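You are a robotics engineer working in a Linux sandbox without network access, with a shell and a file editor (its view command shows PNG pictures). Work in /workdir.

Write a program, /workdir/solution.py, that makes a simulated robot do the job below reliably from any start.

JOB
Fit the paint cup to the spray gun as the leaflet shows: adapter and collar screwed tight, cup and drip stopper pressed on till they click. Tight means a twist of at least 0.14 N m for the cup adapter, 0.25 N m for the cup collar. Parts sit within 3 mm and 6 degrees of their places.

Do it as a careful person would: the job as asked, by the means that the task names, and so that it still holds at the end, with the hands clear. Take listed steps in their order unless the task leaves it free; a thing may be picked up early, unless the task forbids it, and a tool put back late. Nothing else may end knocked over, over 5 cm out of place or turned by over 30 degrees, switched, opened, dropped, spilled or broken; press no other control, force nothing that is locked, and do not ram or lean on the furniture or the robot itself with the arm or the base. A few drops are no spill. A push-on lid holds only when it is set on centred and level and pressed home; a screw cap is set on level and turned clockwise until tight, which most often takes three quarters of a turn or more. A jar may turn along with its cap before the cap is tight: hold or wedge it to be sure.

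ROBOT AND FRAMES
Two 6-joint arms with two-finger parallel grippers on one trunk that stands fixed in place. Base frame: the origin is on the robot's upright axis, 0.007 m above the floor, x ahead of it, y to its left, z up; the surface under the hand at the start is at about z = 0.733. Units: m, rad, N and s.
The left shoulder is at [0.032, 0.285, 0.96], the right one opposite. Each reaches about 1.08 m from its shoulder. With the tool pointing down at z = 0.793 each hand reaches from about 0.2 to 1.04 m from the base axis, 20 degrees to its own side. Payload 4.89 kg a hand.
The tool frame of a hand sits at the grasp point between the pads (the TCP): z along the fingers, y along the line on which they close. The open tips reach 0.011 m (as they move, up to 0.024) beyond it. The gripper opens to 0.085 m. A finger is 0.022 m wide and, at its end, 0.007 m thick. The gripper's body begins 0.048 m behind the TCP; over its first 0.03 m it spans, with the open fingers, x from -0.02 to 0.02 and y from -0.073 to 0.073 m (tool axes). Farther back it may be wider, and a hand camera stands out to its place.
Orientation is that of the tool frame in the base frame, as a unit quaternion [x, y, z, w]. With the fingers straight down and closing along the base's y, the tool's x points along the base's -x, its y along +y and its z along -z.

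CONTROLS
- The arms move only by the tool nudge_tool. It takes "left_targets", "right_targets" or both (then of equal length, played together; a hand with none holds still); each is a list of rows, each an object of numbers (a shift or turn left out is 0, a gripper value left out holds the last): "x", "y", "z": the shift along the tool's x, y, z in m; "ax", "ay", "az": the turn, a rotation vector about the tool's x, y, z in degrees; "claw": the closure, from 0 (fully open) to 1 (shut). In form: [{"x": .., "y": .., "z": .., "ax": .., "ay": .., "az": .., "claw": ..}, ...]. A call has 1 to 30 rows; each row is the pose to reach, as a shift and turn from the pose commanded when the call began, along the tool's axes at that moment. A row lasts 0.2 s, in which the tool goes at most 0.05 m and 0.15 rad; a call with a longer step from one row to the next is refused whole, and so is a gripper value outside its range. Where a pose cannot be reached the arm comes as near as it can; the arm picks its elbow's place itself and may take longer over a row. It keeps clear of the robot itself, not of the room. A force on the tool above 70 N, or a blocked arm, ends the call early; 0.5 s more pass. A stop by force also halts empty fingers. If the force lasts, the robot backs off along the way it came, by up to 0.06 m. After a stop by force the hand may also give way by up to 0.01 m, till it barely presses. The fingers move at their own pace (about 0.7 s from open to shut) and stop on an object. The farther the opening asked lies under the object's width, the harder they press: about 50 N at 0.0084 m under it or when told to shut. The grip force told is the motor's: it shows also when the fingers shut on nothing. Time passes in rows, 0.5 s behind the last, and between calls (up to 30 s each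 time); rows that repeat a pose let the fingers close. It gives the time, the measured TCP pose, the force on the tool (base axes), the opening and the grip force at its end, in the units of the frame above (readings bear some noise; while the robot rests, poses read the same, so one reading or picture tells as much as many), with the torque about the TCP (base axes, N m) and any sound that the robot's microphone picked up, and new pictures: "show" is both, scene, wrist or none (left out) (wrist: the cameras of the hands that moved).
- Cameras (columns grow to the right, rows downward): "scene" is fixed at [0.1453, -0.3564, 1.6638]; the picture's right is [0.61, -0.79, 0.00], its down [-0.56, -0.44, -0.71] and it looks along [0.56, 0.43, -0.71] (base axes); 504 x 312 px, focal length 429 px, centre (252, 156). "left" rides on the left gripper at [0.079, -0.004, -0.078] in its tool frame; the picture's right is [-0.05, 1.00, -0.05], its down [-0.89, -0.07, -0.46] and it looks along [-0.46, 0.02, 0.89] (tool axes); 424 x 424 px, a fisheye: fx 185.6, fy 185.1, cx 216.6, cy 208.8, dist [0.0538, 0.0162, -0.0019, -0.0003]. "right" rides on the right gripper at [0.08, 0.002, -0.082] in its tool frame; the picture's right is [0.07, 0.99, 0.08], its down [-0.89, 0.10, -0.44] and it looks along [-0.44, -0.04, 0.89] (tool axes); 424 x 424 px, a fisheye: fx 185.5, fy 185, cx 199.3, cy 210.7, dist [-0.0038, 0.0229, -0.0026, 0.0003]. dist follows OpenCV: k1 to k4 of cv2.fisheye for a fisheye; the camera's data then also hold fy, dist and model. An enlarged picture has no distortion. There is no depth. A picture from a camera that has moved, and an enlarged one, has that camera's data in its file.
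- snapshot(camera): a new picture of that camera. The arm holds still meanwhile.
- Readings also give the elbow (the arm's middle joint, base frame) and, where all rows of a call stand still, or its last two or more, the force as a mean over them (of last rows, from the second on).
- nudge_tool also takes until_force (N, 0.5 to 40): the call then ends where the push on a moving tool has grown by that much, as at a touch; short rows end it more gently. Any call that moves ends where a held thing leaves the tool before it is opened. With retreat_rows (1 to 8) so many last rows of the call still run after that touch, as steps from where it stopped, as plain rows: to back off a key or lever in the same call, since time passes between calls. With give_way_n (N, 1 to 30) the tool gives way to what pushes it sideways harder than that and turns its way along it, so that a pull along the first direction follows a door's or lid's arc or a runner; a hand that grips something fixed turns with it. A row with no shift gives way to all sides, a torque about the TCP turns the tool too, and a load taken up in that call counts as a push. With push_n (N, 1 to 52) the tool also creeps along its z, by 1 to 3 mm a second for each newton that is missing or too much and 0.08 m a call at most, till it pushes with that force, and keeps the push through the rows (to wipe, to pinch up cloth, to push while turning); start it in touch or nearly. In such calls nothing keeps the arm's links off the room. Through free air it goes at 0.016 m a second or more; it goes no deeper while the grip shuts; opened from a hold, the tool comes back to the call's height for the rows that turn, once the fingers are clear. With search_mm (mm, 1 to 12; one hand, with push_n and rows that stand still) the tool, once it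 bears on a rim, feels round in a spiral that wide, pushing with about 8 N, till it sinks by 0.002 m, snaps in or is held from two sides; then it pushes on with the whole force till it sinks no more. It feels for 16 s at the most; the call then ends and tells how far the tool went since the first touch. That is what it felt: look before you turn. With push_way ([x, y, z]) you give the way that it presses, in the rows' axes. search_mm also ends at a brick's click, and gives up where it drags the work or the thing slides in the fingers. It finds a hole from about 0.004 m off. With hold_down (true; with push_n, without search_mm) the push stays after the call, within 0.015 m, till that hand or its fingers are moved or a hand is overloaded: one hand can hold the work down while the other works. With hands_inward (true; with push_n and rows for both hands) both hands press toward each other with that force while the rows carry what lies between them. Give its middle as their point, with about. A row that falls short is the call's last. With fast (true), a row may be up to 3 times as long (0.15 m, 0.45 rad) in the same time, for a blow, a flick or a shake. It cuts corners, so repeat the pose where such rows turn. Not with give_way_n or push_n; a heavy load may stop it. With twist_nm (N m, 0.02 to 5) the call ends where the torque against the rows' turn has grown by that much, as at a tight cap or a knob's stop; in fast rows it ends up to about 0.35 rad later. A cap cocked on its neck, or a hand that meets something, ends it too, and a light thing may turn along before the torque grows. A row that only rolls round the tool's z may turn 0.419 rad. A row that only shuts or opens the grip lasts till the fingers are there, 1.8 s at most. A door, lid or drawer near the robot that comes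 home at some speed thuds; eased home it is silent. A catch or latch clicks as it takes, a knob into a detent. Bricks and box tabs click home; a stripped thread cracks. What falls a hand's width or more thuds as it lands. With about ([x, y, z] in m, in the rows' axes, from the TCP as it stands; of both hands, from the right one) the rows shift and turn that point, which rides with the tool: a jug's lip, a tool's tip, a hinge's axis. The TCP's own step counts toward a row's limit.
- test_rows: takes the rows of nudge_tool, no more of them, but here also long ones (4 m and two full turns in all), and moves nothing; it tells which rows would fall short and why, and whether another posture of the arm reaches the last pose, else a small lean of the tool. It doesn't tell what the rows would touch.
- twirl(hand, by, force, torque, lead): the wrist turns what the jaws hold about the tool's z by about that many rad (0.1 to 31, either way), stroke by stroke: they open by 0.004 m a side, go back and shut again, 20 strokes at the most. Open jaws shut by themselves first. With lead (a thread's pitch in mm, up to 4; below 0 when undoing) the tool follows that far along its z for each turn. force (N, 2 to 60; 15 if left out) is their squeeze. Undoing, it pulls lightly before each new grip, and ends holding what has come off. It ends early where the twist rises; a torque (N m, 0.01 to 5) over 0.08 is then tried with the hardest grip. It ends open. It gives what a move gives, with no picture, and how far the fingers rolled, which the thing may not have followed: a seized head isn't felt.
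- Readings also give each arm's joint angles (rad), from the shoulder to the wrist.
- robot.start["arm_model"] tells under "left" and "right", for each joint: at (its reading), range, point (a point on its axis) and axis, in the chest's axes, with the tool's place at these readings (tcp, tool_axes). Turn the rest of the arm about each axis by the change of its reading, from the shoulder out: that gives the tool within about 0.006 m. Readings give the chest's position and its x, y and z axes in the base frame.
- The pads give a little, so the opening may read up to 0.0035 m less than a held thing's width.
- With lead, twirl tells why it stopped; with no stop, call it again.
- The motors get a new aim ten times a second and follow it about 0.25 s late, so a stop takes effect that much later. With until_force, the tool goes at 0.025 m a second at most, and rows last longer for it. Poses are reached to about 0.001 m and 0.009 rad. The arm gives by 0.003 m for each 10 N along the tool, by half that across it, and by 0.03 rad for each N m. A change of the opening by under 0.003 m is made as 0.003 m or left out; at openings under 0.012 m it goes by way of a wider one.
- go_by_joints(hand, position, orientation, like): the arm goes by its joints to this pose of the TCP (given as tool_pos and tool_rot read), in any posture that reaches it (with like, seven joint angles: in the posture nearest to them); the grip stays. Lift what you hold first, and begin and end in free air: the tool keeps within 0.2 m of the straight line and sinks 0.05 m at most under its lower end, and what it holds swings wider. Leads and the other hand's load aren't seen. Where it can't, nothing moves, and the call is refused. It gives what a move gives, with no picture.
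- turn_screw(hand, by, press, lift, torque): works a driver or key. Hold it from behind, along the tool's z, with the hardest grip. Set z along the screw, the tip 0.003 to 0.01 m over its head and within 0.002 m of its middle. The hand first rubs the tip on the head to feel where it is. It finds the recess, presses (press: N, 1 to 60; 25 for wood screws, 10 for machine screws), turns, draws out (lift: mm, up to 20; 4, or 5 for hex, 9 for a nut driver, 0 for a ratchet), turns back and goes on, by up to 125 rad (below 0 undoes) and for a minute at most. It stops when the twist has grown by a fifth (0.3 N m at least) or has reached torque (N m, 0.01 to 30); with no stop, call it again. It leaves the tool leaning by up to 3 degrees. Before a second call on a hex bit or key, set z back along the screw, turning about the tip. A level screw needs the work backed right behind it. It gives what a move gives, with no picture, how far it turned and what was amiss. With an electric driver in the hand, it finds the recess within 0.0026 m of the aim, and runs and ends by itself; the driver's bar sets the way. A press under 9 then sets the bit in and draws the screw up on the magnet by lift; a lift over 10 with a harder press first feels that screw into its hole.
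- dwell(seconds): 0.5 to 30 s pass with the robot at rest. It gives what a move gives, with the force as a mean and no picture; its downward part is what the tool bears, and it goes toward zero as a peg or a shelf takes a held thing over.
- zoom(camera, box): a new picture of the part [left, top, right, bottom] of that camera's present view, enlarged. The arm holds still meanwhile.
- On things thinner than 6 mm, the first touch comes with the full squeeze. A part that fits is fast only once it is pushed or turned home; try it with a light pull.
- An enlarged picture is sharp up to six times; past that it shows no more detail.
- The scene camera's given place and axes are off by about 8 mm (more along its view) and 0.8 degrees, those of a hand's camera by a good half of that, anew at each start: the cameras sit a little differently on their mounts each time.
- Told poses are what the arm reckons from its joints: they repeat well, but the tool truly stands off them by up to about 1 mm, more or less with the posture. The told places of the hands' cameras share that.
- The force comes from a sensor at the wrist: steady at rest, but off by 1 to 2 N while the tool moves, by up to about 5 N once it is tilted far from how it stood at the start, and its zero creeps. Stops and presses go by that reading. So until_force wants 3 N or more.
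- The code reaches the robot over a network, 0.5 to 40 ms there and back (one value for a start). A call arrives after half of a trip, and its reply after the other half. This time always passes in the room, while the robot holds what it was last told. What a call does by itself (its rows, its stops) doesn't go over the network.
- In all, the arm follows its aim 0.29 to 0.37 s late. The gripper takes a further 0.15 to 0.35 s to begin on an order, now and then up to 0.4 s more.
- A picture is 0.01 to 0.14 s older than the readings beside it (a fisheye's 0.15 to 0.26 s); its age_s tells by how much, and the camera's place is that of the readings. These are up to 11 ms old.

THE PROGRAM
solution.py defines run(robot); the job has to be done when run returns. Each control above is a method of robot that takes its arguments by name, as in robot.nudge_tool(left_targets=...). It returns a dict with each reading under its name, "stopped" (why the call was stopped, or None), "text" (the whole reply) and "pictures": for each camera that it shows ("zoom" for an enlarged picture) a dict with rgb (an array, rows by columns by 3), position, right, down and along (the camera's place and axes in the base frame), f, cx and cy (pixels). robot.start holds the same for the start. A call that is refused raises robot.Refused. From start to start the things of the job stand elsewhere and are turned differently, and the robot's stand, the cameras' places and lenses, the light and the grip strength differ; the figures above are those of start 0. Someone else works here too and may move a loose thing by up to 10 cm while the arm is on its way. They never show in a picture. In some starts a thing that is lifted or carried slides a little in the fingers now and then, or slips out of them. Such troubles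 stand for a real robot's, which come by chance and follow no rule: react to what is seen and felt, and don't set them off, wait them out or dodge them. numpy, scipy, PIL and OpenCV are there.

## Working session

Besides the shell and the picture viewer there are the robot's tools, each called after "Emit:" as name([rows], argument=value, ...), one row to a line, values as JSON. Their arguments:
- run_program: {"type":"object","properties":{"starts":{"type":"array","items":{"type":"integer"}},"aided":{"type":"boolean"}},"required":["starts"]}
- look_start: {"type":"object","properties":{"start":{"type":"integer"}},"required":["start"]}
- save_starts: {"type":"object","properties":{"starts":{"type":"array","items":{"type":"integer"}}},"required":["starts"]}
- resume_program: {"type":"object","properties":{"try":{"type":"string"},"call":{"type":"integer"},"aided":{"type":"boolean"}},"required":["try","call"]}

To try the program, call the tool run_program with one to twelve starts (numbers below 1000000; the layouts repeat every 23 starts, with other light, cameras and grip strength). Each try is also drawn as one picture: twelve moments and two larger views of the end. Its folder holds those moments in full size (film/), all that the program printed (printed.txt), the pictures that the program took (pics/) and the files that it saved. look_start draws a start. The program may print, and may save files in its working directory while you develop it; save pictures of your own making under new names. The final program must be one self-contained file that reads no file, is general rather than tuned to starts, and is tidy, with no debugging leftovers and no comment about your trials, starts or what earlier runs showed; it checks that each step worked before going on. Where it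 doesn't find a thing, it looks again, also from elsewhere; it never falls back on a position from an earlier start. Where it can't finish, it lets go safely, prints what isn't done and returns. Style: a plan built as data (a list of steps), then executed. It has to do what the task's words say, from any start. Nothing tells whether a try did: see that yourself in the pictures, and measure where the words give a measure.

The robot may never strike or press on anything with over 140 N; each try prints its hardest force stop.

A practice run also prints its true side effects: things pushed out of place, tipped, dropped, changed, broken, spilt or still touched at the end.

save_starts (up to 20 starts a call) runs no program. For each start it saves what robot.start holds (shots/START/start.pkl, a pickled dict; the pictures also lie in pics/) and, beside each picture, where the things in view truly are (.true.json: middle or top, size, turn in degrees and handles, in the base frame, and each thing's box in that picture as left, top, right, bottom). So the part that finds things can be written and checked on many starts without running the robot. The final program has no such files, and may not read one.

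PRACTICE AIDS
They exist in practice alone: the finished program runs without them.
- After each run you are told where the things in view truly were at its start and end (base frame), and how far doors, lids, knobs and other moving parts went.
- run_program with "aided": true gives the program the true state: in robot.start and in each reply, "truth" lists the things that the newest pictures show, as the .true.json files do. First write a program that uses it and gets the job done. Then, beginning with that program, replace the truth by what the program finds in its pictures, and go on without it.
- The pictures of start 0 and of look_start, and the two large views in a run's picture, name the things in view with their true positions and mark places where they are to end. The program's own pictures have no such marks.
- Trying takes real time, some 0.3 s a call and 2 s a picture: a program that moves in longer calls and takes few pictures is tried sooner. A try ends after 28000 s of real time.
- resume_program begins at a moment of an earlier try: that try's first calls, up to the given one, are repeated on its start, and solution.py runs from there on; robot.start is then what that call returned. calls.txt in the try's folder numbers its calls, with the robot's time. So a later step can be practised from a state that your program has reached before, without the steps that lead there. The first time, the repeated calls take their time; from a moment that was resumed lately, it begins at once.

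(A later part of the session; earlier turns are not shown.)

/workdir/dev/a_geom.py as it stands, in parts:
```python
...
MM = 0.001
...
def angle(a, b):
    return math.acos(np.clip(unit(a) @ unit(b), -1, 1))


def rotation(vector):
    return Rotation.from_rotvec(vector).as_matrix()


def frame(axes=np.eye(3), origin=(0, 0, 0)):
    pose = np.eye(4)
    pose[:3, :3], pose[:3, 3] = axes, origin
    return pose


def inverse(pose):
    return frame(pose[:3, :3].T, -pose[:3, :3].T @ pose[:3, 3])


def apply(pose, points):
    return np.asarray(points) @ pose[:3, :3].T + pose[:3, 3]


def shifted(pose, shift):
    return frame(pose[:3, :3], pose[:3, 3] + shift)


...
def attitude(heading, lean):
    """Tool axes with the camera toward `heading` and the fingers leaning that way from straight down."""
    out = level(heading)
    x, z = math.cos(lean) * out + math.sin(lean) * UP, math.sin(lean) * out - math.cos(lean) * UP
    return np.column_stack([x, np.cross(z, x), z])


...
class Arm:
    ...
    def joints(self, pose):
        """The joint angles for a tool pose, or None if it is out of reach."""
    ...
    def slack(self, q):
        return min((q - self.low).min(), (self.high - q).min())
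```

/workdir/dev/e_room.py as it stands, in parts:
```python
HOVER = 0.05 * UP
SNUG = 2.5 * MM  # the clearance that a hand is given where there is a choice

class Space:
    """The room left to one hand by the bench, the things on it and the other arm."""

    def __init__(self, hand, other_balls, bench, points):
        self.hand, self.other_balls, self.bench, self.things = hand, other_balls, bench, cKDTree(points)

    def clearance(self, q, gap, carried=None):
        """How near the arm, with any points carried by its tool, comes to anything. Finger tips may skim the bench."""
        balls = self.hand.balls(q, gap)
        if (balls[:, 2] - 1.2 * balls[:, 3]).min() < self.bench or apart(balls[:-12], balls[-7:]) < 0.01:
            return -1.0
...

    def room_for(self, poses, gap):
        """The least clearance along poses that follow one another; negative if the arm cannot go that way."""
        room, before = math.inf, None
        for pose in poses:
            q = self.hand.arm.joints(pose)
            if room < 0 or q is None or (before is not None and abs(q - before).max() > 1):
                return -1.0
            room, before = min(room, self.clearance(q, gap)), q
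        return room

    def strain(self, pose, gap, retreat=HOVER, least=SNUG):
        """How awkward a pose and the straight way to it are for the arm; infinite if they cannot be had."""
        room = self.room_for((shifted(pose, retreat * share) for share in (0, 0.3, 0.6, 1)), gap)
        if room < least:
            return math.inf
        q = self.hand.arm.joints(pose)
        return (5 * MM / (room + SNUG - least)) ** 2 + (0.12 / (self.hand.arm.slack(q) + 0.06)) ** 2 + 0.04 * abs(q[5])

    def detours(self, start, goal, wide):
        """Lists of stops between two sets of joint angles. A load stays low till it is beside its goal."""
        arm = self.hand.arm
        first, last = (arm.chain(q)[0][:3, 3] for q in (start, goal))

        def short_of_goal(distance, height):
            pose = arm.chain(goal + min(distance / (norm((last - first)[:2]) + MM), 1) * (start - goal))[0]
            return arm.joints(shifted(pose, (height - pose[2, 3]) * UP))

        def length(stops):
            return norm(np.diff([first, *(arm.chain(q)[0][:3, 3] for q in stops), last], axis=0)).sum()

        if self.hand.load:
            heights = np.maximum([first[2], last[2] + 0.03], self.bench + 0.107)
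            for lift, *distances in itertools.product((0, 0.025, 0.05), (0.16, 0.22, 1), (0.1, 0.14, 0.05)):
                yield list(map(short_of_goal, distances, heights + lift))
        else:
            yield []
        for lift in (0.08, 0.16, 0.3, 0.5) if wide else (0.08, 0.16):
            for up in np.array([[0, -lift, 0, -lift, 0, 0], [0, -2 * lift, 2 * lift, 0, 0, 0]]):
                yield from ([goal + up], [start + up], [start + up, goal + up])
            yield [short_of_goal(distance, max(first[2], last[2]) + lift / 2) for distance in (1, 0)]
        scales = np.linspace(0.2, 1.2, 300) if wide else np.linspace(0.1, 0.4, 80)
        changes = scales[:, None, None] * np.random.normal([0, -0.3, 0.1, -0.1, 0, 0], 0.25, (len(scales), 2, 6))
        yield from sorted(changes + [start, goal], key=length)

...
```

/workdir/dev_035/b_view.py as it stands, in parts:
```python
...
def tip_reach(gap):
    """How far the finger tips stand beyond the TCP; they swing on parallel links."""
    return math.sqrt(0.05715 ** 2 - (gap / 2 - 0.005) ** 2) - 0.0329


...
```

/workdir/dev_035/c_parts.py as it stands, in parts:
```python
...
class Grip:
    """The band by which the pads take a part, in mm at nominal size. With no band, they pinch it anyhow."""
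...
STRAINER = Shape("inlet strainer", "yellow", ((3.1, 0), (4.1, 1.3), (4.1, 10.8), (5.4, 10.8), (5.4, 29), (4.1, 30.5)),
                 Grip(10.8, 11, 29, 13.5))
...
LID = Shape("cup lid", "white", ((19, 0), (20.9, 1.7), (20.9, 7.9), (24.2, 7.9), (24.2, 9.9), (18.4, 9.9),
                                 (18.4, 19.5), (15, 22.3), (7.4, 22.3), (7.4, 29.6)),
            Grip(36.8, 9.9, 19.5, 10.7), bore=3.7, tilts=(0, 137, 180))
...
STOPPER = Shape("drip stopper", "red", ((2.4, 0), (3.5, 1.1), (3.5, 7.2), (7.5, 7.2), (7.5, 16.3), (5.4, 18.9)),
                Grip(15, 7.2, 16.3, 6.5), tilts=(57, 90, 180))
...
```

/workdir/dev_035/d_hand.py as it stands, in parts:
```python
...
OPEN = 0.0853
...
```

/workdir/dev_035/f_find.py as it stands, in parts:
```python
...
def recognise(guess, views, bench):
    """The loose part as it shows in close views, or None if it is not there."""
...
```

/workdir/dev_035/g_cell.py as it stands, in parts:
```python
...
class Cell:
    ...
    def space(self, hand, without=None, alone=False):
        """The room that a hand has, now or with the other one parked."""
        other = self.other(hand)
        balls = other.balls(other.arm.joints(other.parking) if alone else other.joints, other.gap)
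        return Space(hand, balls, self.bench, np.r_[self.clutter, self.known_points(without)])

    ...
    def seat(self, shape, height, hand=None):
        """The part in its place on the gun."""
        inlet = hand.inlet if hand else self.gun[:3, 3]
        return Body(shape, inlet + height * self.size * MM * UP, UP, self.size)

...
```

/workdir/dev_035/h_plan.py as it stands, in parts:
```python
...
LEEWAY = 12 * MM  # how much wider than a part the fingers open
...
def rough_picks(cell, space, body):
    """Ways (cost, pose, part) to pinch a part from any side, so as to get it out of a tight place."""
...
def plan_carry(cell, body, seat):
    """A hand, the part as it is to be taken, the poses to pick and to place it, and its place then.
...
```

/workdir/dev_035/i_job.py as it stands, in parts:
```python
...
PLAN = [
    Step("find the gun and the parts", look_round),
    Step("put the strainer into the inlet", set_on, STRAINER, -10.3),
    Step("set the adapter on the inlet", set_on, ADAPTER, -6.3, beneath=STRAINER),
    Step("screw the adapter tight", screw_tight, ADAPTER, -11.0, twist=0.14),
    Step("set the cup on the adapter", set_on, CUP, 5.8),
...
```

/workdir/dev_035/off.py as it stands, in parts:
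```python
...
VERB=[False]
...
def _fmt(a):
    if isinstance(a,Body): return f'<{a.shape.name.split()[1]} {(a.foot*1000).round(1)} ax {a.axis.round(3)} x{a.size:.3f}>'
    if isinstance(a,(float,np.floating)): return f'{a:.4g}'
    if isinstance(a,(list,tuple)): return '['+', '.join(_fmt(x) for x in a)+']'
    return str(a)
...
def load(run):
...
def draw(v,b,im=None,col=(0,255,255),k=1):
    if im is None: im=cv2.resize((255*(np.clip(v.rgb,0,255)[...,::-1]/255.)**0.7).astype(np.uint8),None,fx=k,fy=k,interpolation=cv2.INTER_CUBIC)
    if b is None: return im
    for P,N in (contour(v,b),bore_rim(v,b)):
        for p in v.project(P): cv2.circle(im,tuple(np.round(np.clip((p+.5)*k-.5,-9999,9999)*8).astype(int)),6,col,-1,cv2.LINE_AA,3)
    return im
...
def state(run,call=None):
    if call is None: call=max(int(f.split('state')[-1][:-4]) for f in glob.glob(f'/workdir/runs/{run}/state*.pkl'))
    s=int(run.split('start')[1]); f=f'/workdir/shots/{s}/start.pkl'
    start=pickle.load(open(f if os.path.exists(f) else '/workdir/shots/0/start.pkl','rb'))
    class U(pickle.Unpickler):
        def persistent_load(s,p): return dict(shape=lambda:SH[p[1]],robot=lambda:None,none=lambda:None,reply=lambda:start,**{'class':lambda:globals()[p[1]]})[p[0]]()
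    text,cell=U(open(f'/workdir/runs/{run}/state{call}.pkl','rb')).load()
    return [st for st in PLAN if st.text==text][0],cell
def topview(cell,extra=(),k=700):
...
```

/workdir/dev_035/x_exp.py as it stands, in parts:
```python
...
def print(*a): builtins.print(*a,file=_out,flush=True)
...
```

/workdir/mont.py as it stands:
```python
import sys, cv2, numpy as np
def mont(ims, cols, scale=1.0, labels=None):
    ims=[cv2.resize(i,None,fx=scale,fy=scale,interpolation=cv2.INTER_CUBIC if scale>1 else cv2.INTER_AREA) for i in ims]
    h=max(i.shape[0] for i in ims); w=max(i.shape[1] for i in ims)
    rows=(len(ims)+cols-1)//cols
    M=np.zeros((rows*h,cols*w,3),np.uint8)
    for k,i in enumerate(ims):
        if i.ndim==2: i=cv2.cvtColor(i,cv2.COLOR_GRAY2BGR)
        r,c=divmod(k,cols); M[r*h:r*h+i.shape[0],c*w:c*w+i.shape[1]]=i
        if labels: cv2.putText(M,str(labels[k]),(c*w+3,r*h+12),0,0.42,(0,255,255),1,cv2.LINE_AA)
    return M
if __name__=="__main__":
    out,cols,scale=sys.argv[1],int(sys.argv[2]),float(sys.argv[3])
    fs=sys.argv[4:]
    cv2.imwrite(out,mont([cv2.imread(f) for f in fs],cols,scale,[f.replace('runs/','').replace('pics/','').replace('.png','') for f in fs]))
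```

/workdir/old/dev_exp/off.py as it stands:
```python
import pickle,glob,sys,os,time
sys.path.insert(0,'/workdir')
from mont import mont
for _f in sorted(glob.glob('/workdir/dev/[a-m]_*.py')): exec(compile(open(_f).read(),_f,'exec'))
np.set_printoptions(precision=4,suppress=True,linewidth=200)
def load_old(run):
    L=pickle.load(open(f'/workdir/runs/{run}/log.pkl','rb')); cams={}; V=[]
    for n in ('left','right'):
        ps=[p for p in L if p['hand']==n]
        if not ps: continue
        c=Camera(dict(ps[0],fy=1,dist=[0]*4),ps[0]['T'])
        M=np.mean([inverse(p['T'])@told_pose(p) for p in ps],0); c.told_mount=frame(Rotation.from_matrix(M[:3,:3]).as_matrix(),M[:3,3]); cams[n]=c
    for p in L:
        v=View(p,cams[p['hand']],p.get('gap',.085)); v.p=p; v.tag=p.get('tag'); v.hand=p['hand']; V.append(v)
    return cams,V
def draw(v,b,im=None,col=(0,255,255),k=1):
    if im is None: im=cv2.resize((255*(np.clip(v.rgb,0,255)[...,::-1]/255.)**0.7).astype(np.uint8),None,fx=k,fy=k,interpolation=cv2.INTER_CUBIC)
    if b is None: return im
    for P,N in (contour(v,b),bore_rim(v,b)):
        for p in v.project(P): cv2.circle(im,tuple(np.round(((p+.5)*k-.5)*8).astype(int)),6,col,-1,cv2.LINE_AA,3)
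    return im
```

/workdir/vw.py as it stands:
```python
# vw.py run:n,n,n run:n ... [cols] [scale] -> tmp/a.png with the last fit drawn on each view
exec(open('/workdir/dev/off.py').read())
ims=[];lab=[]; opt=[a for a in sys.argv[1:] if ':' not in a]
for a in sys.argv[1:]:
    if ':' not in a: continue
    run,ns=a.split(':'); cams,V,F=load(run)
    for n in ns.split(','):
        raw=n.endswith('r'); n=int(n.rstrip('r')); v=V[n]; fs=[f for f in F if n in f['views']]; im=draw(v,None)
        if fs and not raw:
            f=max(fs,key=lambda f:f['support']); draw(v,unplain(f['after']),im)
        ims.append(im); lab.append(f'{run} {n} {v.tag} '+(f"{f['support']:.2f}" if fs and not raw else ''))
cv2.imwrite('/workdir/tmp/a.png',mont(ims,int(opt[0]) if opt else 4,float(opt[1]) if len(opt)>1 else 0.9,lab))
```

```bash
cd /workdir && cat dev/h_plan.py
```

```text
# ---------------------------------------------------------------- choosing grasps

LEEWAY = 12 * MM  # how much wider than a part the fingers open
LEANS = np.outer([1, -1], [0, 15, 25, 35, 45, 55, 65, 75, 90, 105, 120, 135]).ravel()[1:] * DEG
SPINS = np.arange(0, 360, 15) * DEG


def cheapest(options):
    """The option with the least cost, which comes first in each."""
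    return min(options, key=lambda option: option[0])


def grasp(body, azimuth, lean, bench):
    """The pose that takes a part with the fingers leaning from its axis, and the length (mm) that the pads hold."""
    grip, sin, cos = body.grip, math.sin(lean), math.cos(lean)
    place = axis_frame(body.foot, body.axis) @ frame(rotation(azimuth * UP))
    axes = place[:3, :3] @ attitude(0, lean)
    out, up = np.mgrid[-14:14.1:1, -10:body.shape.height:0.5]  # places for the middle of the finger tips
    band = np.linspace(grip.low, grip.high, 10)[:, None, None] * body.size - up
    inside = np.minimum(11 - abs(band * sin - out * cos), band * cos + out * sin)
    held = np.sqrt(np.clip(inside / 8, 0, 1)).mean(0) * (grip.high - grip.low)
    corner = 11 * abs(axes[2, 0]) + ((body.width + LEEWAY) / 2 / MM + 7) * abs(axes[2, 1])
    allowed = ((up - 11 * abs(sin) + 18 * min(cos, 0) >= grip.floor * body.size)
               & ((body.foot[2] - bench) / MM + out * place[2, 0] + up * place[2, 2] - corner >= 0.8)
               & (max(body.shape.height * body.size * cos, 0) - up * cos + out * sin <= 33))
    best = np.unravel_index(np.argmax(allowed * (held - 0.01 * abs(out))), out.shape)
    tips = apply(place, np.array([out[best], 0, up[best]]) * MM)
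    return frame(axes, tips - axes[:, 2] * tip_reach(body.width)), held[best] * allowed[best]


def bringing(load, target, spin):
    """The tool pose that brings a held part to the target, spun about the part's axis."""
    return axis_frame(target.foot, target.axis) @ frame(rotation(spin * UP)) @ inverse(axis_frame(load.foot, load.axis))


def band_picks(cell, space, body, rise):
    """For each lean, the best way (cost, pose, part) to take a part by its grip, with the tips so far off the bench."""
    for lean in LEANS:
        options = []
        for azimuth in SPINS + cell.whim():
            axes = axis_frame(body.foot, body.axis)[:3, :3] @ attitude(azimuth, lean)
            if axes[2, 2] < -0.2 and abs(axes[2, 1]) < 0.55:
                pose, held = grasp(body, azimuth, lean, cell.bench + rise)
                if held > 1.5:
                    cost = (4 / held) ** 2 + (axes[2, 1] / 0.25) ** 2 + angle(axes[:, 2], -UP) ** 2
                    options.append((cost + space.strain(pose, body.width + LEEWAY) + cell.whim(), pose, body))
        if options:
            yield cheapest(options)


def rough_picks(cell, space, body):
    """Ways (cost, pose, part) to pinch a part from any side, so as to get it out of a tight place."""
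    surface = body.surface(2) - body.middle
    draws = cell.random.uniform([0, -1.2, -0.25, -10, 1], [2 * math.pi, 1.2, 0.25, 10, 6], (6000, 5))
    for heading, lean, roll, aside, depth in draws:
        axes = attitude(heading, lean) @ rotation([roll, 0, 0])
        points = surface @ axes / MM - [aside, 0, depth]
        across = points[abs(points[:, 0]) < 13, 1]
        taken = replace(body, makeshift=Grip((np.ptp(across) - 5) / body.size))
        tips, gap = body.middle + axes @ [aside, (across.min() + across.max()) / 2, depth] * MM, taken.width + LEEWAY
        lowest = tips[2] - abs(axes[2, :2]) @ [11 * MM, gap / 2 + 7 * MM]
        if lowest > cell.bench + 0.8 * MM and gap < OPEN and points[:, 2].min() > -40:
            pose = frame(axes, tips - axes[:, 2] * tip_reach(taken.width))
            slant = math.sin(2 * angle(axes[:, 1], body.axis))
            cost = 4 / depth + (aside / 8) ** 2 + (roll / 0.2) ** 2 + 3 * slant ** 2
            yield cost + space.strain(pose, gap, least=0), pose, taken


def best_place(cell, space, load, target):
    poses = [bringing(load, target, spin) for spin in SPINS]
    return cheapest((space.strain(pose, load.width + LEEWAY) + cell.whim(), pose) for pose in poses)


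def resting_places(cell, shape):
    """Ways to let a part go just over a free spot, each with a cost for taking it up again."""
    spot = cell.free_spot(shape) + 8 * MM * UP
    bearing = cell.nearer(cell.gun[:3, 3]).arm.bearing(spot)
    stances = [(12, 180, 0)] + [(0, 0, 0)] * (0 in shape.tilts)
    for cost, heading in ((2, 180), (2.5, 150), (2.5, 210), (3, 90), (3, 270), (5, 0)):
        stances.append((cost, shape.tilts[-2], heading))
        if shape.radius > 0.8 * shape.height:  # a flat part settles on its foot by itself
            stances.append((1, 30, heading))
    return [(cost, shape.resting(spot, tilt, bearing + heading * DEG, cell.size))
            for cost, tilt, heading in sorted(stances)]


def plan_carry(cell, body, seat):
    """A hand, the part as it is to be taken, the poses to pick and to place it, and its place then.

    That is its seat, or else a better place on the bench."""
    spaces = [cell.space(hand, body.shape, alone=True) for hand in cell.hands]
    places = resting_places(cell, body.shape)
    ways = [(detour + 300 * rise, functools.partial(band_picks, body=replace(body, makeshift=grip), rise=rise), targets)
            for detour, grip, targets in ((0, None, [(0, seat)]), (8, body.shape.widest, places))
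            for rise in (0, 5 * MM, 20 * MM)]
    ways.append((18, functools.partial(rough_picks, body=body),
                 [(cost / 4 + 9 * abs(place.axis[2] - body.axis[2]), place) for cost, place in places]))
    best = (math.inf,)
    for (detour, picks, targets), space in itertools.product(ways, spaces):
        picks = sorted(picks(cell, space), key=lambda pick: pick[0])[:20] if detour < best[0] else []
        for (extra, target), (cost, pick, taken) in itertools.product(targets, picks):
            if detour + extra + cost < best[0]:
                more, place = best_place(cell, space, taken.moved(inverse(pick)), target)
                best = cheapest([best, (detour + extra + cost + more, space.hand, taken, pick, place, target)])
    if math.isinf(best[0]):
        raise Setback(f"there is no way to take the {body.shape.name}")
    note('carry', best[0], best[1].name, best[2].makeshift, 'pick', _att(best[3]), 'place', _att(best[4]), 'seat' if best[5] is seat else best[5], body.moved(inverse(best[3])))  #DBG
    return best[1:]


def plan_press(cell, body, gap):
    """A hand, and the pose in which the lowest edge of its finger tips lies across the middle of the part's top."""
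    options = []
    for hand in cell.hands:
        space = cell.space(hand, body.shape, alone=True)
        for heading, lean in itertools.product(SPINS, np.array([-80, -65, -50, 50, 65, 80]) * DEG):
            axes = attitude(heading, lean)
            pose = frame(axes, body.top - axes @ [-math.copysign(9.5 * MM, lean), 0, tip_reach(gap)])
            cost = 3 * math.cos(lean) ** 2 + norm((pose - hand.pose)[:3, 3]) + 0.1 * norm(turn_between(hand.pose, pose))
            options.append((cost + space.strain(pose, gap) + cell.whim(), hand, pose))
    cost, hand, pose = cheapest(options)
    if math.isinf(cost):
        raise Setback(f"there is no way to press the {body.shape.name}")
    note('press', cost, hand.name, _att(pose))  #DBG
    return hand, pose


NOTCH = 6 * DEG  # the turn in each row of a screwing stroke


def turning_grips(cell, hand, body):
    """For each lean, the grips on an upright part, a notch apart and clockwise: (pose, joints, balls) or None."""
    space, gap = cell.space(hand, body.shape, alone=True), body.width + LEEWAY
    for lean in np.array([-45, -35, -25, -15, 0, 20, 35, 50]) * DEG:
        first, grips = grasp(body, 0, lean, cell.bench)[0], []
        for turn in np.arange(0, 2 * math.pi - 1e-6, NOTCH):
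            pose = turned(first, -turn * UP, body.foot)
            q, above = hand.arm.joints(pose), hand.arm.joints(shifted(pose, 0.7 * HOVER))
            fine = all(joints is not None and hand.arm.slack(joints) > 0.05 for joints in (q, above))
            fine = fine and min(space.clearance(q, gap), space.clearance(above, gap)) > SNUG
            grips.append((pose, q, hand.balls(q, gap)) if fine else None)
        yield lean, grips


def best_stroke(lean, grips, balls=None):
    """The cost and the poses of the longest stroke through such grips that keeps clear of the balls."""
    grips = [grip if grip and (balls is None or apart(grip[2], balls) > 0) else None for grip in grips]
    longest, stroke = [], []
    for grip in grips * 2:
        if not grip or (stroke and abs(grip[1] - stroke[-1][1]).max() > 0.3):
            stroke = []
        stroke = stroke + [grip] if grip else stroke
        longest = max(longest, stroke, key=len)
    spare = max(len(longest) - 30, 0) // 2
    poses = [grip[0] for grip in longest[spare:spare + 30]]
    return (30 / len(poses) + lean ** 2 if len(poses) > 6 else math.inf), poses


def side_holds(cell, hand, body):
    """The ways (cost, pose, balls) in which a hand can hold an upright part from the side."""
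    space, gap = cell.space(hand, body.shape, alone=True), body.width + 2 * LEEWAY
    for heading, lean in itertools.product(hand.arm.bearing(body.foot) + SPINS, np.array([-85, -69, 69, 85]) * DEG):
        axes = attitude(heading, lean)
        for depth in range(8, -17, -3):  # of the finger tips past the part's axis, in mm
            pose = frame(axes, body.at(body.grip.low + 6) - axes[:, 2] * (tip_reach(body.width) - depth * MM))
            if math.isfinite(cost := space.strain(pose, gap, -0.06 * axes[:, 2])):
                yield cost + 8 - depth, pose, hand.balls(hand.arm.joints(pose), body.width)
                break


def plan_screwing(cell, body, steadied):
    """The hand that turns a part, the poses of its stroke, and the pose in which the other holds the steadied part."""
    options = [(math.inf,)]
    for hand in cell.hands:
        holds = list(side_holds(cell, cell.other(hand), steadied)) if steadied else [(0, None, None)]
        for (lean, grips), (more, hold, balls) in itertools.product(turning_grips(cell, hand, body), holds):
            cost, stroke = best_stroke(lean, grips, balls)
            options.append((cost + more / 3 + norm(body.top - hand.arm.base) + cell.whim(), hand, stroke, hold))
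    best = cheapest(options)
    if math.isinf(best[0]):
        raise Setback(f"there is no way to turn the {body.shape.name}")
    note('screwing', best[0], best[1].name, _att(best[2][0]), len(best[2]), best[3] is not None and _att(best[3]))  #DBG
    return best[1:]
```

```bash
cd /workdir && python3 vw.py 036_start62:148,149,174,175,186,187,204,205 4 0.7; grep -E ' v18[67] ' runs/036_start62/log.txt | cut -c1-200
```

```text
1120.6 c562 v186   there 0.474 [-0.4325  0.1161 -0.    ] (true [-0.1 -0.3  0.1] tilt 16/16)
1123.5 c564 v187   there 0.05882 [ 0.1513 -0.1759 -0.    ] (true [-0.3 -0.1  0. ] tilt 16/16)
1123.5 c564 v187 PRINT Setback: the cup lid is no longer where it was
1126.8 c566 v187 STEP put the lid on
```

View /workdir/tmp/a.png

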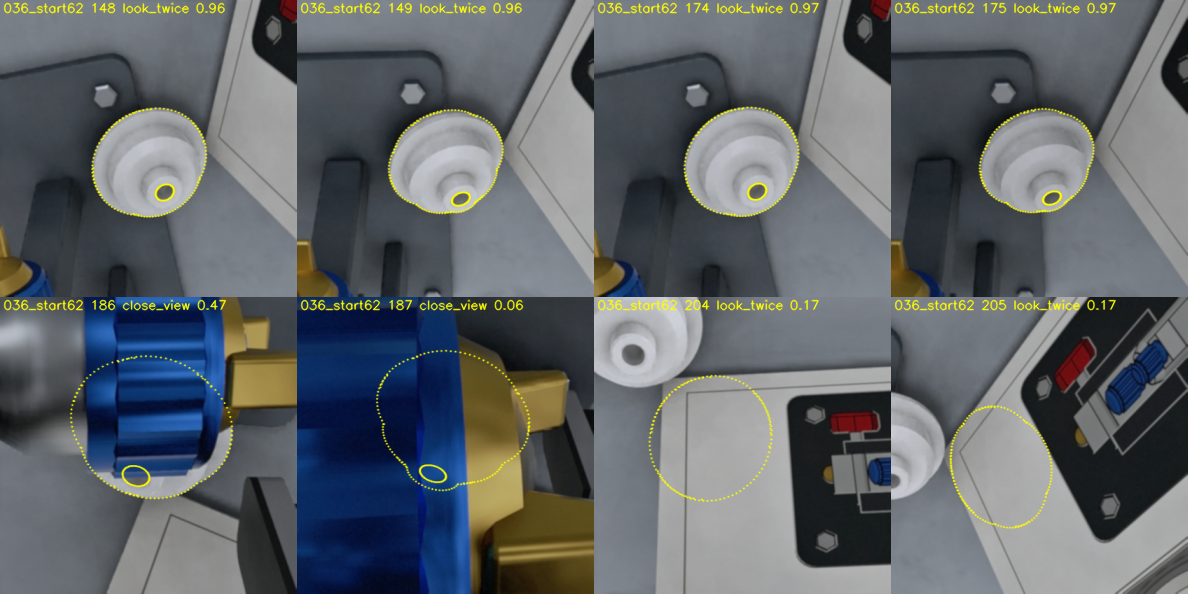

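```bash
cd /workdir && cat dev/off.py | head -60; ls runs/032_start15/state* runs/032_start19/state* runs/036_start62/state*; grep -h -E 'located <(strainer|stopper)|no way' runs/032_start15/log.txt runs/032_start19/log.txt | cut -c1-150
```

```text
import pickle,glob,sys,os,time,json
sys.path.insert(0,'/workdir')
from mont import mont
VERB=[False]
def note(*a):
    if VERB[0]: print(*[_fmt(x) for x in a])
def note_reply(h): pass
def truth_of(*a): return ''
def _att(p):
    x=np.cross(p[:3,1],-UP); h=math.atan2(x[1],x[0])
    return f'(h {h/DEG%360:.0f} lean {math.atan2(p[:3,2]@level(h),-p[2,2])/DEG:.0f} roll {math.asin(p[2,1])/DEG:.0f})'
for _f in sorted(glob.glob('/workdir/dev/[a-m]_*.py')): exec(compile(open(_f).read(),_f,'exec'))
np.set_printoptions(precision=4,suppress=True,linewidth=200)
def _fmt(a):
    if isinstance(a,Body): return f'<{a.shape.name.split()[1]} {(a.foot*1000).round(1)} ax {a.axis.round(3)} x{a.size:.3f}>'
    if isinstance(a,(float,np.floating)): return f'{a:.4g}'
    if isinstance(a,(list,tuple)): return '['+', '.join(_fmt(x) for x in a)+']'
    return str(a)
SH={s.name:s for s in PARTS+(INLET,)}
def unplain(b): return None if b is None else Body(SH[b[0]],*b[1:])
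def load(run):
    f=open(f'/workdir/runs/{run}/views.pkl','rb'); V=[]; F=[]; cams={}
    while True:
        try: d=pickle.load(f)
        except Exception: break
        if d['kind']=='view':
            c=cams.setdefault(d['hand'],Camera.__new__(Camera)); c.__dict__.update(d['camera'])
            v=View(d['picture'],c,d['gap'],norm(d['point']-d['picture']['position'])); v.tag=d['tag']; v.hand=d['hand']; v.point=d['point']; v.load=unplain(d['load']); v.number=len(V); v.time=d['time']; v.truth=d.get('truth'); V.append(v)
        else: F.append(d)
    for h,c in cams.items():
        if getattr(c,'bench_colour',None) is None: c.bench_colour=np.median([v.rgb for v in V if v.hand==h][:12:2],axis=(0,1,2))
    cor=pickle.load(open('/workdir/tmp/cor0.9.pkl','rb'))
    for h,c in cams.items(): c.correction=cor.get((run,h),c.correction)
    return cams,V,F
def truth(s):
    T={}
    for f in glob.glob(f'/workdir/shots/{s%23}/pics/*.true.json'):
        j=json.load(open(f)); j=j if isinstance(j,list) else j.get('things',j)
        for t in j: T[t['name']]=t
    return T
def draw(v,b,im=None,col=(0,255,255),k=1):
    if im is None: im=cv2.resize((255*(np.clip(v.rgb,0,255)[...,::-1]/255.)**0.7).astype(np.uint8),None,fx=k,fy=k,interpolation=cv2.INTER_CUBIC)
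    if b is None: return im
    for P,N in (contour(v,b),bore_rim(v,b)):
        for p in v.project(P): cv2.circle(im,tuple(np.round(np.clip((p+.5)*k-.5,-9999,9999)*8).astype(int)),6,col,-1,cv2.LINE_AA,3)
    return im
def true_bodies(s,z):
    T=truth(s); B={}; k=SIZES.get(s%23,1)
    for sh in PARTS:
        if sh.name not in T: continue
        t=T[sh.name]; c=np.array(t['centre'])
        if t['tilt']<45: B[sh]=Body(sh,np.r_[c[:2],z],UP,k)
        else:
            ax=level(t['yaw']*DEG); B[sh]=Body(sh,np.r_[c[:2],z+sh.radius*k*MM]-ax*sh.height*k*MM/2,ax,k)
    return B
SIZES={s:max(truth(s)['paint cup']['size'])/.0751 for s in range(19) if 'paint cup' in truth(s)}
def bench_of(run): return np.mean([float(l.split(' z ')[1].split()[0]) for l in open(f'/workdir/runs/{run}/log.txt') if ' cal ' in l][1::2])
def state(run,call=None):
    if call is None: call=max(int(f.split('state')[-1][:-4]) for f in glob.glob(f'/workdir/runs/{run}/state*.pkl'))
    s=int(run.split('start')[1]); f=f'/workdir/shots/{s}/start.pkl'
runs/032_start15/state0.pkl
runs/032_start15/state125.pkl
runs/032_start15/state129.pkl
runs/032_start15/state133.pkl
runs/032_start15/state164.pkl
runs/032_start15/state168.pkl
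runs/032_start15/state172.pkl
runs/032_start15/state71.pkl
runs/032_start15/state86.pkl
runs/032_start15/state95.pkl
runs/032_start19/state0.pkl
runs/032_start19/state110.pkl
runs/032_start19/state207.pkl
runs/032_start19/state229.pkl
runs/032_start19/state267.pkl
runs/032_start19/state276.pkl
runs/032_start19/state293.pkl
runs/032_start19/state310.pkl
runs/032_start19/state333.pkl
runs/032_start19/state398.pkl
runs/032_start19/state414.pkl
runs/032_start19/state455.pkl
runs/032_start19/state492.pkl
runs/032_start19/state506.pkl
runs/032_start19/state520.pkl
runs/032_start19/state556.pkl
runs/032_start19/state561.pkl
runs/032_start19/state566.pkl
runs/032_start19/state71.pkl
runs/032_start19/state88.pkl
runs/036_start62/state0.pkl
runs/036_start62/state101.pkl
runs/036_start62/state153.pkl
runs/036_start62/state274.pkl
runs/036_start62/state294.pkl
runs/036_start62/state307.pkl
runs/036_start62/state325.pkl
runs/036_start62/state341.pkl
runs/036_start62/state390.pkl
runs/036_start62/state437.pkl
runs/036_start62/state495.pkl
runs/036_start62/state504.pkl
runs/036_start62/state542.pkl
runs/036_start62/state551.pkl
runs/036_start62/state566.pkl
runs/036_start62/state71.pkl
runs/036_start62/state88.pkl
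 111.3 c76 v43 located <strainer [883.  177.5 735.2] ax [0. 0. 1.] x0.976> (true [ 1.   0.5 -0.1] tilt 0/0)
 150.1 c95 v49 located <strainer [1047.3  155.2  740.4] ax [ 0.197  0.98  -0.002] x0.972> (true [0.8 0.3 0.7] tilt 90/90)
 150.1 c95 v49 PRINT Setback: there is no way to take the inlet strainer
 206.0 c125 v67 located <strainer [1047.5  155.3  740.4] ax [ 0.202  0.979 -0.009] x0.974> (true [0.5 0.1 0.7] tilt 90/90)
 206.0 c125 v67 PRINT Setback: there is no way to take the inlet strainer
 214.7 c129 v69 located <strainer [1047.5  155.3  740.2] ax [ 0.195  0.981 -0.006] x0.973> (true [0.6 0.2 0.8] tilt 90/90)
 214.7 c129 v69 PRINT Setback: there is no way to take the inlet strainer
 223.8 c133 v71 located <strainer [1047.6  155.7  740.2] ax [ 0.191  0.982 -0.009] x0.974> (true [ 0.5 -0.3  0.9] tilt 90/90)
 223.8 c133 v71 PRINT Setback: there is no way to take the inlet strainer
 280.8 c164 v89 located <strainer [1047.3  155.1  740.2] ax [0.201 0.98  0.003] x0.973> (true [0.7 0.4 0.8] tilt 90/90)
 280.8 c164 v89 PRINT Setback: there is no way to take the inlet strainer
 288.2 c168 v91 located <strainer [1047.5  155.2  740. ] ax [0.198 0.98  0.005] x0.976> (true [0.6 0.2 0.9] tilt 90/90)
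 288.2 c168 v91 PRINT Setback: there is no way to take the inlet strainer
 297.1 c172 v93 located <strainer [1047.3  155.3  740. ] ax [0.198 0.98  0.012] x0.974> (true [0.7 0.1 0.9] tilt 90/89)
 297.1 c172 v93 PRINT Setback: there is no way to take the inlet strainer
 352.0 c202 v111 located <strainer [1046.9  155.8  740.5] ax [ 0.205  0.979 -0.009] x0.977> (true [ 1.  -0.4  0.6] tilt 90/91)
 352.0 c202 v111 PRINT Setback: there is no way to take the inlet strainer
 115.4 c75 v43 located <strainer [665.4 158.3 735.8] ax [0. 0. 1.] x1.076> 
 786.6 c404 v90 located <stopper [946.8 -17.  743.5] ax [-0.693 -0.721  0.005] x1.077> 
 977.6 c506 v140 located <stopper [903.8  52.6 738.2] ax [0.602 0.58  0.548] x1.073> 
 977.6 c506 v140 PRINT Setback: there is no way to take the drip stopper
1024.3 c520 v146 located <stopper [903.8  53.  738.1] ax [0.618 0.563 0.549] x1.072> 
1024.3 c520 v146 PRINT Setback: there is no way to take the drip stopper
1098.7 c561 v168 located <stopper [903.6  52.3 738. ] ax [0.601 0.58  0.55 ] x1.073> 
1098.7 c561 v168 PRINT Setback: there is no way to take the drip stopper
1116.9 c566 v170 located <stopper [903.7  52.4 738.4] ax [0.589 0.594 0.548] x1.073> 
1116.9 c566 v170 PRINT Setback: there is no way to take the drip stopper
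1169.2 c597 v188 located <stopper [832.6 -23.7 738.1] ax [-0.082  0.835  0.545] x1.078> 
```

```bash
cd /workdir && sed -n 1,135p dev/c_parts.py
```

```text
# ---------------------------------------------------------------- the parts, and fitting them to pictures

@dataclass(frozen=True)
class Grip:
    """The band by which the pads take a part, in mm at nominal size. With no band, they pinch it anyhow."""
    width: float
    low: float = 0.0
    high: float = 0.0
    floor: float = -math.inf  # the pads stay above this height, clear of what the part goes on


@dataclass(frozen=True, eq=False)
class Shape:
    """A turned part at nominal size, in mm, with heights from the end that goes on first."""
    name: str
    colour: str
    outline: tuple  # (radius, height) from foot to top
    grip: Grip = None
    bore: float = 0.0  # radius of the hole in the top
    foot_bore: float = 0.0
    tilts: tuple = (0, 90, 180)  # the ways in which it can rest, in degrees from upright

    @property
    def radius(self):
        return max(r for r, _ in self.outline)

    @property
    def height(self):
        return self.outline[-1][1]

    @property
    def showing(self):
        """The shape without the narrow foot, which is hidden once it is fitted."""
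        outline = itertools.dropwhile(lambda corner: corner[0] < 0.95 * self.radius, self.outline)
        return replace(self, outline=tuple(outline))

    @property
    def widest(self):
        """A grip that serves only to move the part on the bench."""
        band = [height for radius, height in self.outline if radius > 0.98 * self.radius]
        return Grip(2 * self.radius, band[0], band[-1])

    def resting(self, spot, tilt, heading, size):
        """The part at rest with its middle over a spot on the bench."""
        sin, cos = math.sin(tilt * DEG), math.cos(tilt * DEG)
        axis = sin * level(heading) + cos * UP
        rise = max(r * sin - h * cos for r, h in self.outline)
        return Body(self, spot + (rise * UP - self.height / 2 * sin * level(heading)) * size * MM, axis, size)


STRAINER = Shape("inlet strainer", "yellow", ((3.1, 0), (4.1, 1.3), (4.1, 10.8), (5.4, 10.8), (5.4, 29), (4.1, 30.5)),
                 Grip(10.8, 11, 29, 13.5))
ADAPTER = Shape("cup adapter", "steel", ((10.8, 0), (11.4, 0.8), (11.4, 14.7), (9, 15), (9, 24.8), (7.5, 26.5)),
                Grip(22.6, 1, 14.7, 1), bore=5.7, foot_bore=6.8)
CUP = Shape("paint cup", "white", ((12.6, 0), (12.6, 10.4), (24.2, 24), (24.2, 64), (24.4, 65), (24.4, 75.1)),
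            Grip(48.4, 28, 58, 22))
SIEVE = Shape("cup sieve", "green", ((17, 0), (22.3, 13.8), (24.3, 13.8), (24.3, 22.4)),
              Grip(48.6, 13.8, 22.4, 14.3), bore=21.3, tilts=(0, 62, 90, 180))
LID = Shape("cup lid", "white", ((19, 0), (20.9, 1.7), (20.9, 7.9), (24.2, 7.9), (24.2, 9.9), (18.4, 9.9),
                                 (18.4, 19.5), (15, 22.3), (7.4, 22.3), (7.4, 29.6)),
            Grip(36.8, 9.9, 19.5, 10.7), bore=3.7, tilts=(0, 137, 180))
COLLAR = Shape("cup collar", "black", ((27.4, 0), (28.2, 2.6), (28.2, 24.3)), Grip(56.4, 3, 24, 2),
               bore=19.5, foot_bore=24.1)
STOPPER = Shape("drip stopper", "red", ((2.4, 0), (3.5, 1.1), (3.5, 7.2), (7.5, 7.2), (7.5, 16.3), (5.4, 18.9)),
                Grip(15, 7.2, 16.3, 6.5), tilts=(57, 90, 180))
INLET = Shape("gun inlet", "steel", ((7, 0), (7, 10), (6, 11)), bore=4.6)
PARTS = (STRAINER, ADAPTER, CUP, SIEVE, LID, COLLAR, STOPPER)


@dataclass(frozen=True, eq=False)
class Body:
    """A shape in its place."""
    shape: Shape
    foot: np.ndarray
    axis: np.ndarray
    size: float
    makeshift: Grip = None

    def at(self, height):
        return self.foot + self.axis * height * self.size * MM

    @property
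    def middle(self):
        return self.at(self.shape.height / 2)

    @property
    def top(self):
        return self.at(self.shape.height)

    @property
    def extent(self):
        return math.hypot(self.shape.radius, self.shape.height / 2) * self.size * MM

    @property
    def grip(self):
        return self.makeshift or self.shape.grip

    @property
    def width(self):
        return self.grip.width * self.size * MM

    def moved(self, pose):
        return replace(self, foot=apply(pose, self.foot), axis=pose[:3, :3] @ self.axis)

    def turned(self, vector):
        return self.moved(turned(np.eye(4), vector, self.middle))

    def spokes(self, count):
        turns = np.linspace(0, 2 * math.pi, count, endpoint=False)
        return np.column_stack([np.cos(turns), np.sin(turns)]) @ axis_frame(self.foot, self.axis)[:3, :2].T

    def rings(self, count, outline=None):
        spokes = self.spokes(count) * self.size * MM
        return np.array([self.at(height) + radius * spokes for radius, height in outline or self.shape.outline])

    def surface(self, step=4):
        """Points all over the body, about `step` mm apart."""
        corners = np.array([(0, 0), *self.shape.outline, (0, self.shape.height)])
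        outline = [p for a, b in zip(corners, corners[1:]) for p in np.linspace(a, b, 2 + int(norm(b - a) / step))[1:]]
        return np.concatenate([self.rings(1 + int(2 * math.pi * p[0] / step), [p])[0] for p in outline])

    def silhouette(self, view):
        mask = np.zeros(view.rgb.shape[:2], np.uint8)
        rings = view.project(self.rings(40))
        for a, b in zip(rings, rings[1:]):
            fill_hull(mask, np.r_[a, b], 1)
        return mask


def shade(view, colour):
    """A picture that is high where the colour is."""
    red, green, blue = np.moveaxis(view.rgb, -1, 0)
    grey = (red + green + blue) / 3
```

```bash
cd /workdir && tail -8 runs/032_start19/log.txt | cut -c1-200; python3 - <<'E'
from ed import ed
s=open('dev/h_plan.py').read()
a=s.index('def rough_picks'); b=s.index('def best_place')
s=s[:a]+'''def rough_picks(cell, space, body):
    """Ways (cost, pose, part) to pinch a part from any side, so as to get it out of a tight place.

    The map errs on the safe side and the hand feels its way, so less room is asked for after each setback."""
    surface, picks = body.surface(2) - body.middle, []

    def awkwardness(values):
        heading, lean, roll, aside, depth = values
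        axes = attitude(heading, lean) @ rotation([roll, 0, 0])
        points = surface @ axes / MM - [aside, 0, depth]
        across = points[abs(points[:, 0]) < 13, 1]
        taken = replace(body, makeshift=Grip((np.ptp(across) - 5) / body.size))
        tips, gap = body.middle + axes @ [aside, (across.min() + across.max()) / 2, depth] * MM, taken.width + LEEWAY
        lowest = tips[2] - abs(axes[2, :2]) @ [11 * MM, gap / 2 + 7 * MM]
        if lowest < cell.bench + 0.8 * MM or gap > OPEN or points[:, 2].min() < -40:
            return 1e6 - lowest
        pose = frame(axes, tips - axes[:, 2] * tip_reach(taken.width))
        room, slant = space.room_for(way_to(pose), gap) / MM, math.sin(2 * angle(axes[:, 1], body.axis))
        cost = 4 / depth + (aside / 8) ** 2 + (roll / 0.2) ** 2 + 3 * slant ** 2 + max(2 - room / 3, 0) ** 2
        if room > -min(cell.setbacks, 8):
            picks.append((cost + space.cramp(pose), pose, taken))
        return cost

    for heading in np.arange(4) * math.pi / 2:
        bounds = [(heading, heading + math.pi / 2), (-1.2, 1.2), (-0.25, 0.25), (-10, 10), (1, 6)]
        differential_evolution(awkwardness, bounds, strategy="rand1bin", maxiter=24, popsize=8, tol=0, polish=False)
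    return picks


'''+s[b:]
open('dev/h_plan.py','w').write(s)
s=open('dev/e_room.py').read()
a=s.index('    def room_for'); b=s.index('    def detours')
s=s[:a]+'''    def room_for(self, poses, gap):
        """The least clearance along poses that follow one another; negative if the arm cannot go that way."""
        room, before = math.inf, None
        for pose in poses:
            q = self.hand.arm.joints(pose)
            if q is None or (before is not None and abs(q - before).max() > 1):
                return -1.0
            room, before = min(room, self.clearance(q, gap)), q
            if room < -0.01:
                break
        return room

    def cramp(self, pose):
        """A cost for how near a pose brings the joints to their limits."""
        q = self.hand.arm.joints(pose)
        return (0.12 / (self.hand.arm.slack(q) + 0.06)) ** 2 + 0.04 * abs(q[5])

    def strain(self, pose, gap, retreat=HOVER):
        """How awkward a pose and the straight way to it are for the arm; infinite if they cannot be had."""
        room = self.room_for(way_to(pose, retreat), gap)
        return (5 * MM / room) ** 2 + self.cramp(pose) if room >= SNUG else math.inf

'''+s[b:]
s=s.replace('''

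class Space:''','''

def way_to(pose, retreat=HOVER):
    return [shifted(pose, retreat * share) for share in (0, 0.3, 0.6, 1)]


class Space:''')
open('dev/e_room.py','w').write(s)
E
cat > tmp/tight.py <<'E'
exec(open('dev/off.py').read())
VERB[0]=True
for run,call,sh in (('032_start15',129,STRAINER),('032_start19',506,STOPPER),('036_start62',504,LID))[int(sys.argv[1])::2]:
    _,cell=state(run,call); st=[s for s in PLAN if s.part is sh][0]; b=cell.loose[sh]; print(run,_fmt(b),'gun frame',apply(inverse(cell.gun),b.middle).round(3))
    for n in (1,3,5,8):
        cell.setbacks=n; t=time.time()
        try: r=plan_carry(cell,b,cell.seat(sh,st.height)); print('   room',cell.space(r[0],sh,alone=True).room_for(way_to(r[2]),r[1].width+LEEWAY))
        except Setback as e: print(e)
        print('  ',n,round(time.time()-t),flush=True)
E
(timeout 550 python3 tmp/tight.py 0 > tmp/o1 2>&1 & timeout 550 python3 tmp/tight.py 1 > tmp/o2 2>&1; wait); cat tmp/o1 tmp/o2 | cut -c1-200
```

```text
1169.2 c597 v188    rival -0.07598 -0.1424 <stopper [877.1 121.7 993.4] ax [ 0.487 -0.267 -0.832] x1.079> -0.152 0
1169.2 c597 v188 located <stopper [832.6 -23.7 738.1] ax [-0.082  0.835  0.545] x1.078> 
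1169.2 c597 v188   seat [ -19.4364 -130.591  -256.0223] 57 
1169.2 c597 v188 carry 6.802 right None pick (h 268 lean -34 roll -12) place (h 210 lean -90 roll -0) seat <stopper [18.5 -0.  23.2] ax [-1. -0. -0.] x1.078>
1183.1 c600 v189   there 0 [0. 0. 0.] 
1183.1 c600 v189 PRINT Setback: the drip stopper is no longer where it was
1193.7 c604 v189 PRINT Not done: set the drip stopper into the lid; press the drip stopper in till it clicks
1193.7 c604 v189 cpu 89.41
032_start15 <strainer [1047.5  155.3  740.2] ax [ 0.195  0.981 -0.006] x0.973> gun frame [ 0.024 -0.212 -0.121]
there is no way to take the inlet strainer
   1 2
carry 33.84 left Grip(width=np.float64(25.711852805763765), low=0.0, high=0.0, floor=-inf) pick (h 346 lean 33 roll -0) place (h 70 lean -15 roll 2) <strainer [694.2 220.6 748. ] ax [-0.954  0.3    0.
   room -0.0028664769666583373
   3 2
carry 31.12 left Grip(width=np.float64(26.025326521180638), low=0.0, high=0.0, floor=-inf) pick (h 162 lean -39 roll 1) place (h 245 lean -15 roll -2) <strainer [694.2 220.6 748. ] ax [-0.954  0.3    
   room -0.0029345803053689836
   5 2
carry 30.54 left Grip(width=np.float64(26.131379154064128), low=0.0, high=0.0, floor=-inf) pick (h 159 lean -49 roll -3) place (h 251 lean 15 roll -9) <strainer [694.2 220.6 748. ] ax [-0.954  0.3    
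   room -0.002378032275905065
   8 2
036_start62 <lid [899.3 107.2 753.2] ax [0.279 0.025 0.96 ] x1.016> gun frame [ 0.013 -0.047 -0.111]
carry 25.21 left Grip(width=np.float64(42.85787335032659), low=0.0, high=0.0, floor=-inf) pick (h 183 lean 9 roll -13) place (h 177 lean -8 roll -12) <lid [670.   -0.7 755.2] ax [0. 0. 1.] x1.018> <li
   room 0.0010219798060767706
   1 6
carry 28.31 left Grip(width=np.float64(43.311366312508675), low=0.0, high=0.0, floor=-inf) pick (h 175 lean 5 roll -11) place (h 168 lean -11 roll -7) <lid [670.   -0.7 755.2] ax [0. 0. 1.] x1.018> <l
   room -0.002321506465828835
   3 6
carry 26.03 left Grip(width=np.float64(43.43023085386156), low=0.0, high=0.0, floor=-inf) pick (h 167 lean 4 roll -11) place (h 145 lean -12 roll -6) <lid [670.   -0.7 755.2] ax [0. 0. 1.] x1.018> <li
   room 0.0006244894788964526
   5 6
carry 25.67 left Grip(width=np.float64(42.78180560293949), low=0.0, high=0.0, floor=-inf) pick (h 185 lean 3 roll -13) place (h 132 lean -14 roll -12) <lid [670.   -0.7 755.2] ax [0. 0. 1.] x1.018> <l
   room 8.354134253399717e-05
   8 6
032_start19 <stopper [903.8  52.6 738.2] ax [0.602 0.58  0.548] x1.073> gun frame [-0.061 -0.055 -0.132]
there is no way to take the drip stopper
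   1 3
there is no way to take the drip stopper
   3 3
there is no way to take the drip stopper
   5 3
there is no way to take the drip stopper
   8 3
```

```bash
cd /workdir && sed -n 60,90p dev/off.py; cat > tmp/t2.py <<'E'
exec(open('dev/off.py').read())
_,cell=state('032_start19',506); b=cell.loose[STOPPER]
cv2.imwrite('tmp/b.png',topview(cell))
cams,V,F=load('032_start19'); VERB[0]=True
print(_fmt(recognise(cell.seat(STOPPER,105.8),V[187:189],cell.bench)))
cv2.imwrite('tmp/a.png',mont([draw(V[n],None) for n in (139,140,187,188)]+[cv2.resize(topview(cell),(424,424))],5,.7,['']*5))
E
python3 tmp/t2.py | cut -c1-150 | sort -k2 -n -r | head -5
```

```text
    s=int(run.split('start')[1]); f=f'/workdir/shots/{s}/start.pkl'
    start=pickle.load(open(f if os.path.exists(f) else '/workdir/shots/0/start.pkl','rb'))
    class U(pickle.Unpickler):
        def persistent_load(s,p): return dict(shape=lambda:SH[p[1]],robot=lambda:None,none=lambda:None,reply=lambda:start,**{'class':lambda:globals()[p[1]]})[p[0]]()
    text,cell=U(open(f'/workdir/runs/{run}/state{call}.pkl','rb')).load()
    return [st for st in PLAN if st.text==text][0],cell
def topview(cell,extra=(),k=700):
    im=np.full((int(.8*k),int(1.4*k),3),235,np.uint8)
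    px=lambda p:(int((0.7+cell.middle-p[1])*k),int((1.3-p[0])*k))
    for p in cell.clutter[np.argsort(cell.clutter[:,2])]: cv2.circle(im,px(p),k//250,(int(215-380*math.sqrt(p[2]-cell.bench)),)*3,-1)
    for p in cell.gun_points[np.argsort(cell.gun_points[:,2])]: cv2.circle(im,px(p),1,(255,200-int((p[2]-cell.bench)*1400),100),-1)
    C=dict(yellow=(0,200,230),steel=(130,60,130),white=(200,150,200),green=(0,160,0),black=(0,0,0),red=(0,0,220))
    for b in [*cell.loose.values(),*cell.fitted.values()]:
        for p in b.surface(): cv2.circle(im,px(p),1,C[b.shape.colour],-1)
    for p in extra: cv2.circle(im,px(p),2,(0,120,255),-1)
    return im
def mkview(d):
    c=Camera.__new__(Camera); c.__dict__.update(d['camera']); v=View(d['picture'],c,d['gap'],norm(d['point']-d['picture']['position'])); v.truth=d.get('truth'); v.point=d['point']; return v
def mkcell(s):
    class R: pass
    f=f'/workdir/shots/{s}/start.pkl'; r=R(); r.start=pickle.load(open(f if os.path.exists(f) else '/workdir/shots/0/start.pkl','rb')); cell=Cell(r)
    d=pickle.load(open(f'/workdir/tmp/sur/{s}.pkl','rb')); cell.bench=d['bench']; cell.views=[mkview(x) for x in d['views']]
    cell.middle=np.mean([v.point[1] for v in cell.views])
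    cell.survey=lambda:None
    def mi(hand,near): hand.inlet=near.copy()
    cell.measure_inlet=mi; look_round(cell,None); return cell
   rival 0.2608 0.3962 <stopper [836.9 -22.8 743.6] ax [-0.337  0.942  0.   ] x1.078> 0.5215 0
   rival 0.2519 0.5397 <stopper [832.6 -23.7 738.1] ax [-0.082  0.835  0.545] x1.078> 0.5039 0
   rival 0.2517 0.4133 <stopper [833.  -14.4 755.9] ax [ 0. -0. -1.] x1.078> 0.5033 0
   rival 0.2488 0.5397 <stopper [832.9 -23.7 738.1] ax [-0.105  0.832  0.545] x1.078> 0.4976 0
   rival 0.2441 0.4429 <stopper [831.4 -24.1 738.1] ax [0.083 0.835 0.544] x1.078> 0.4883 0
```

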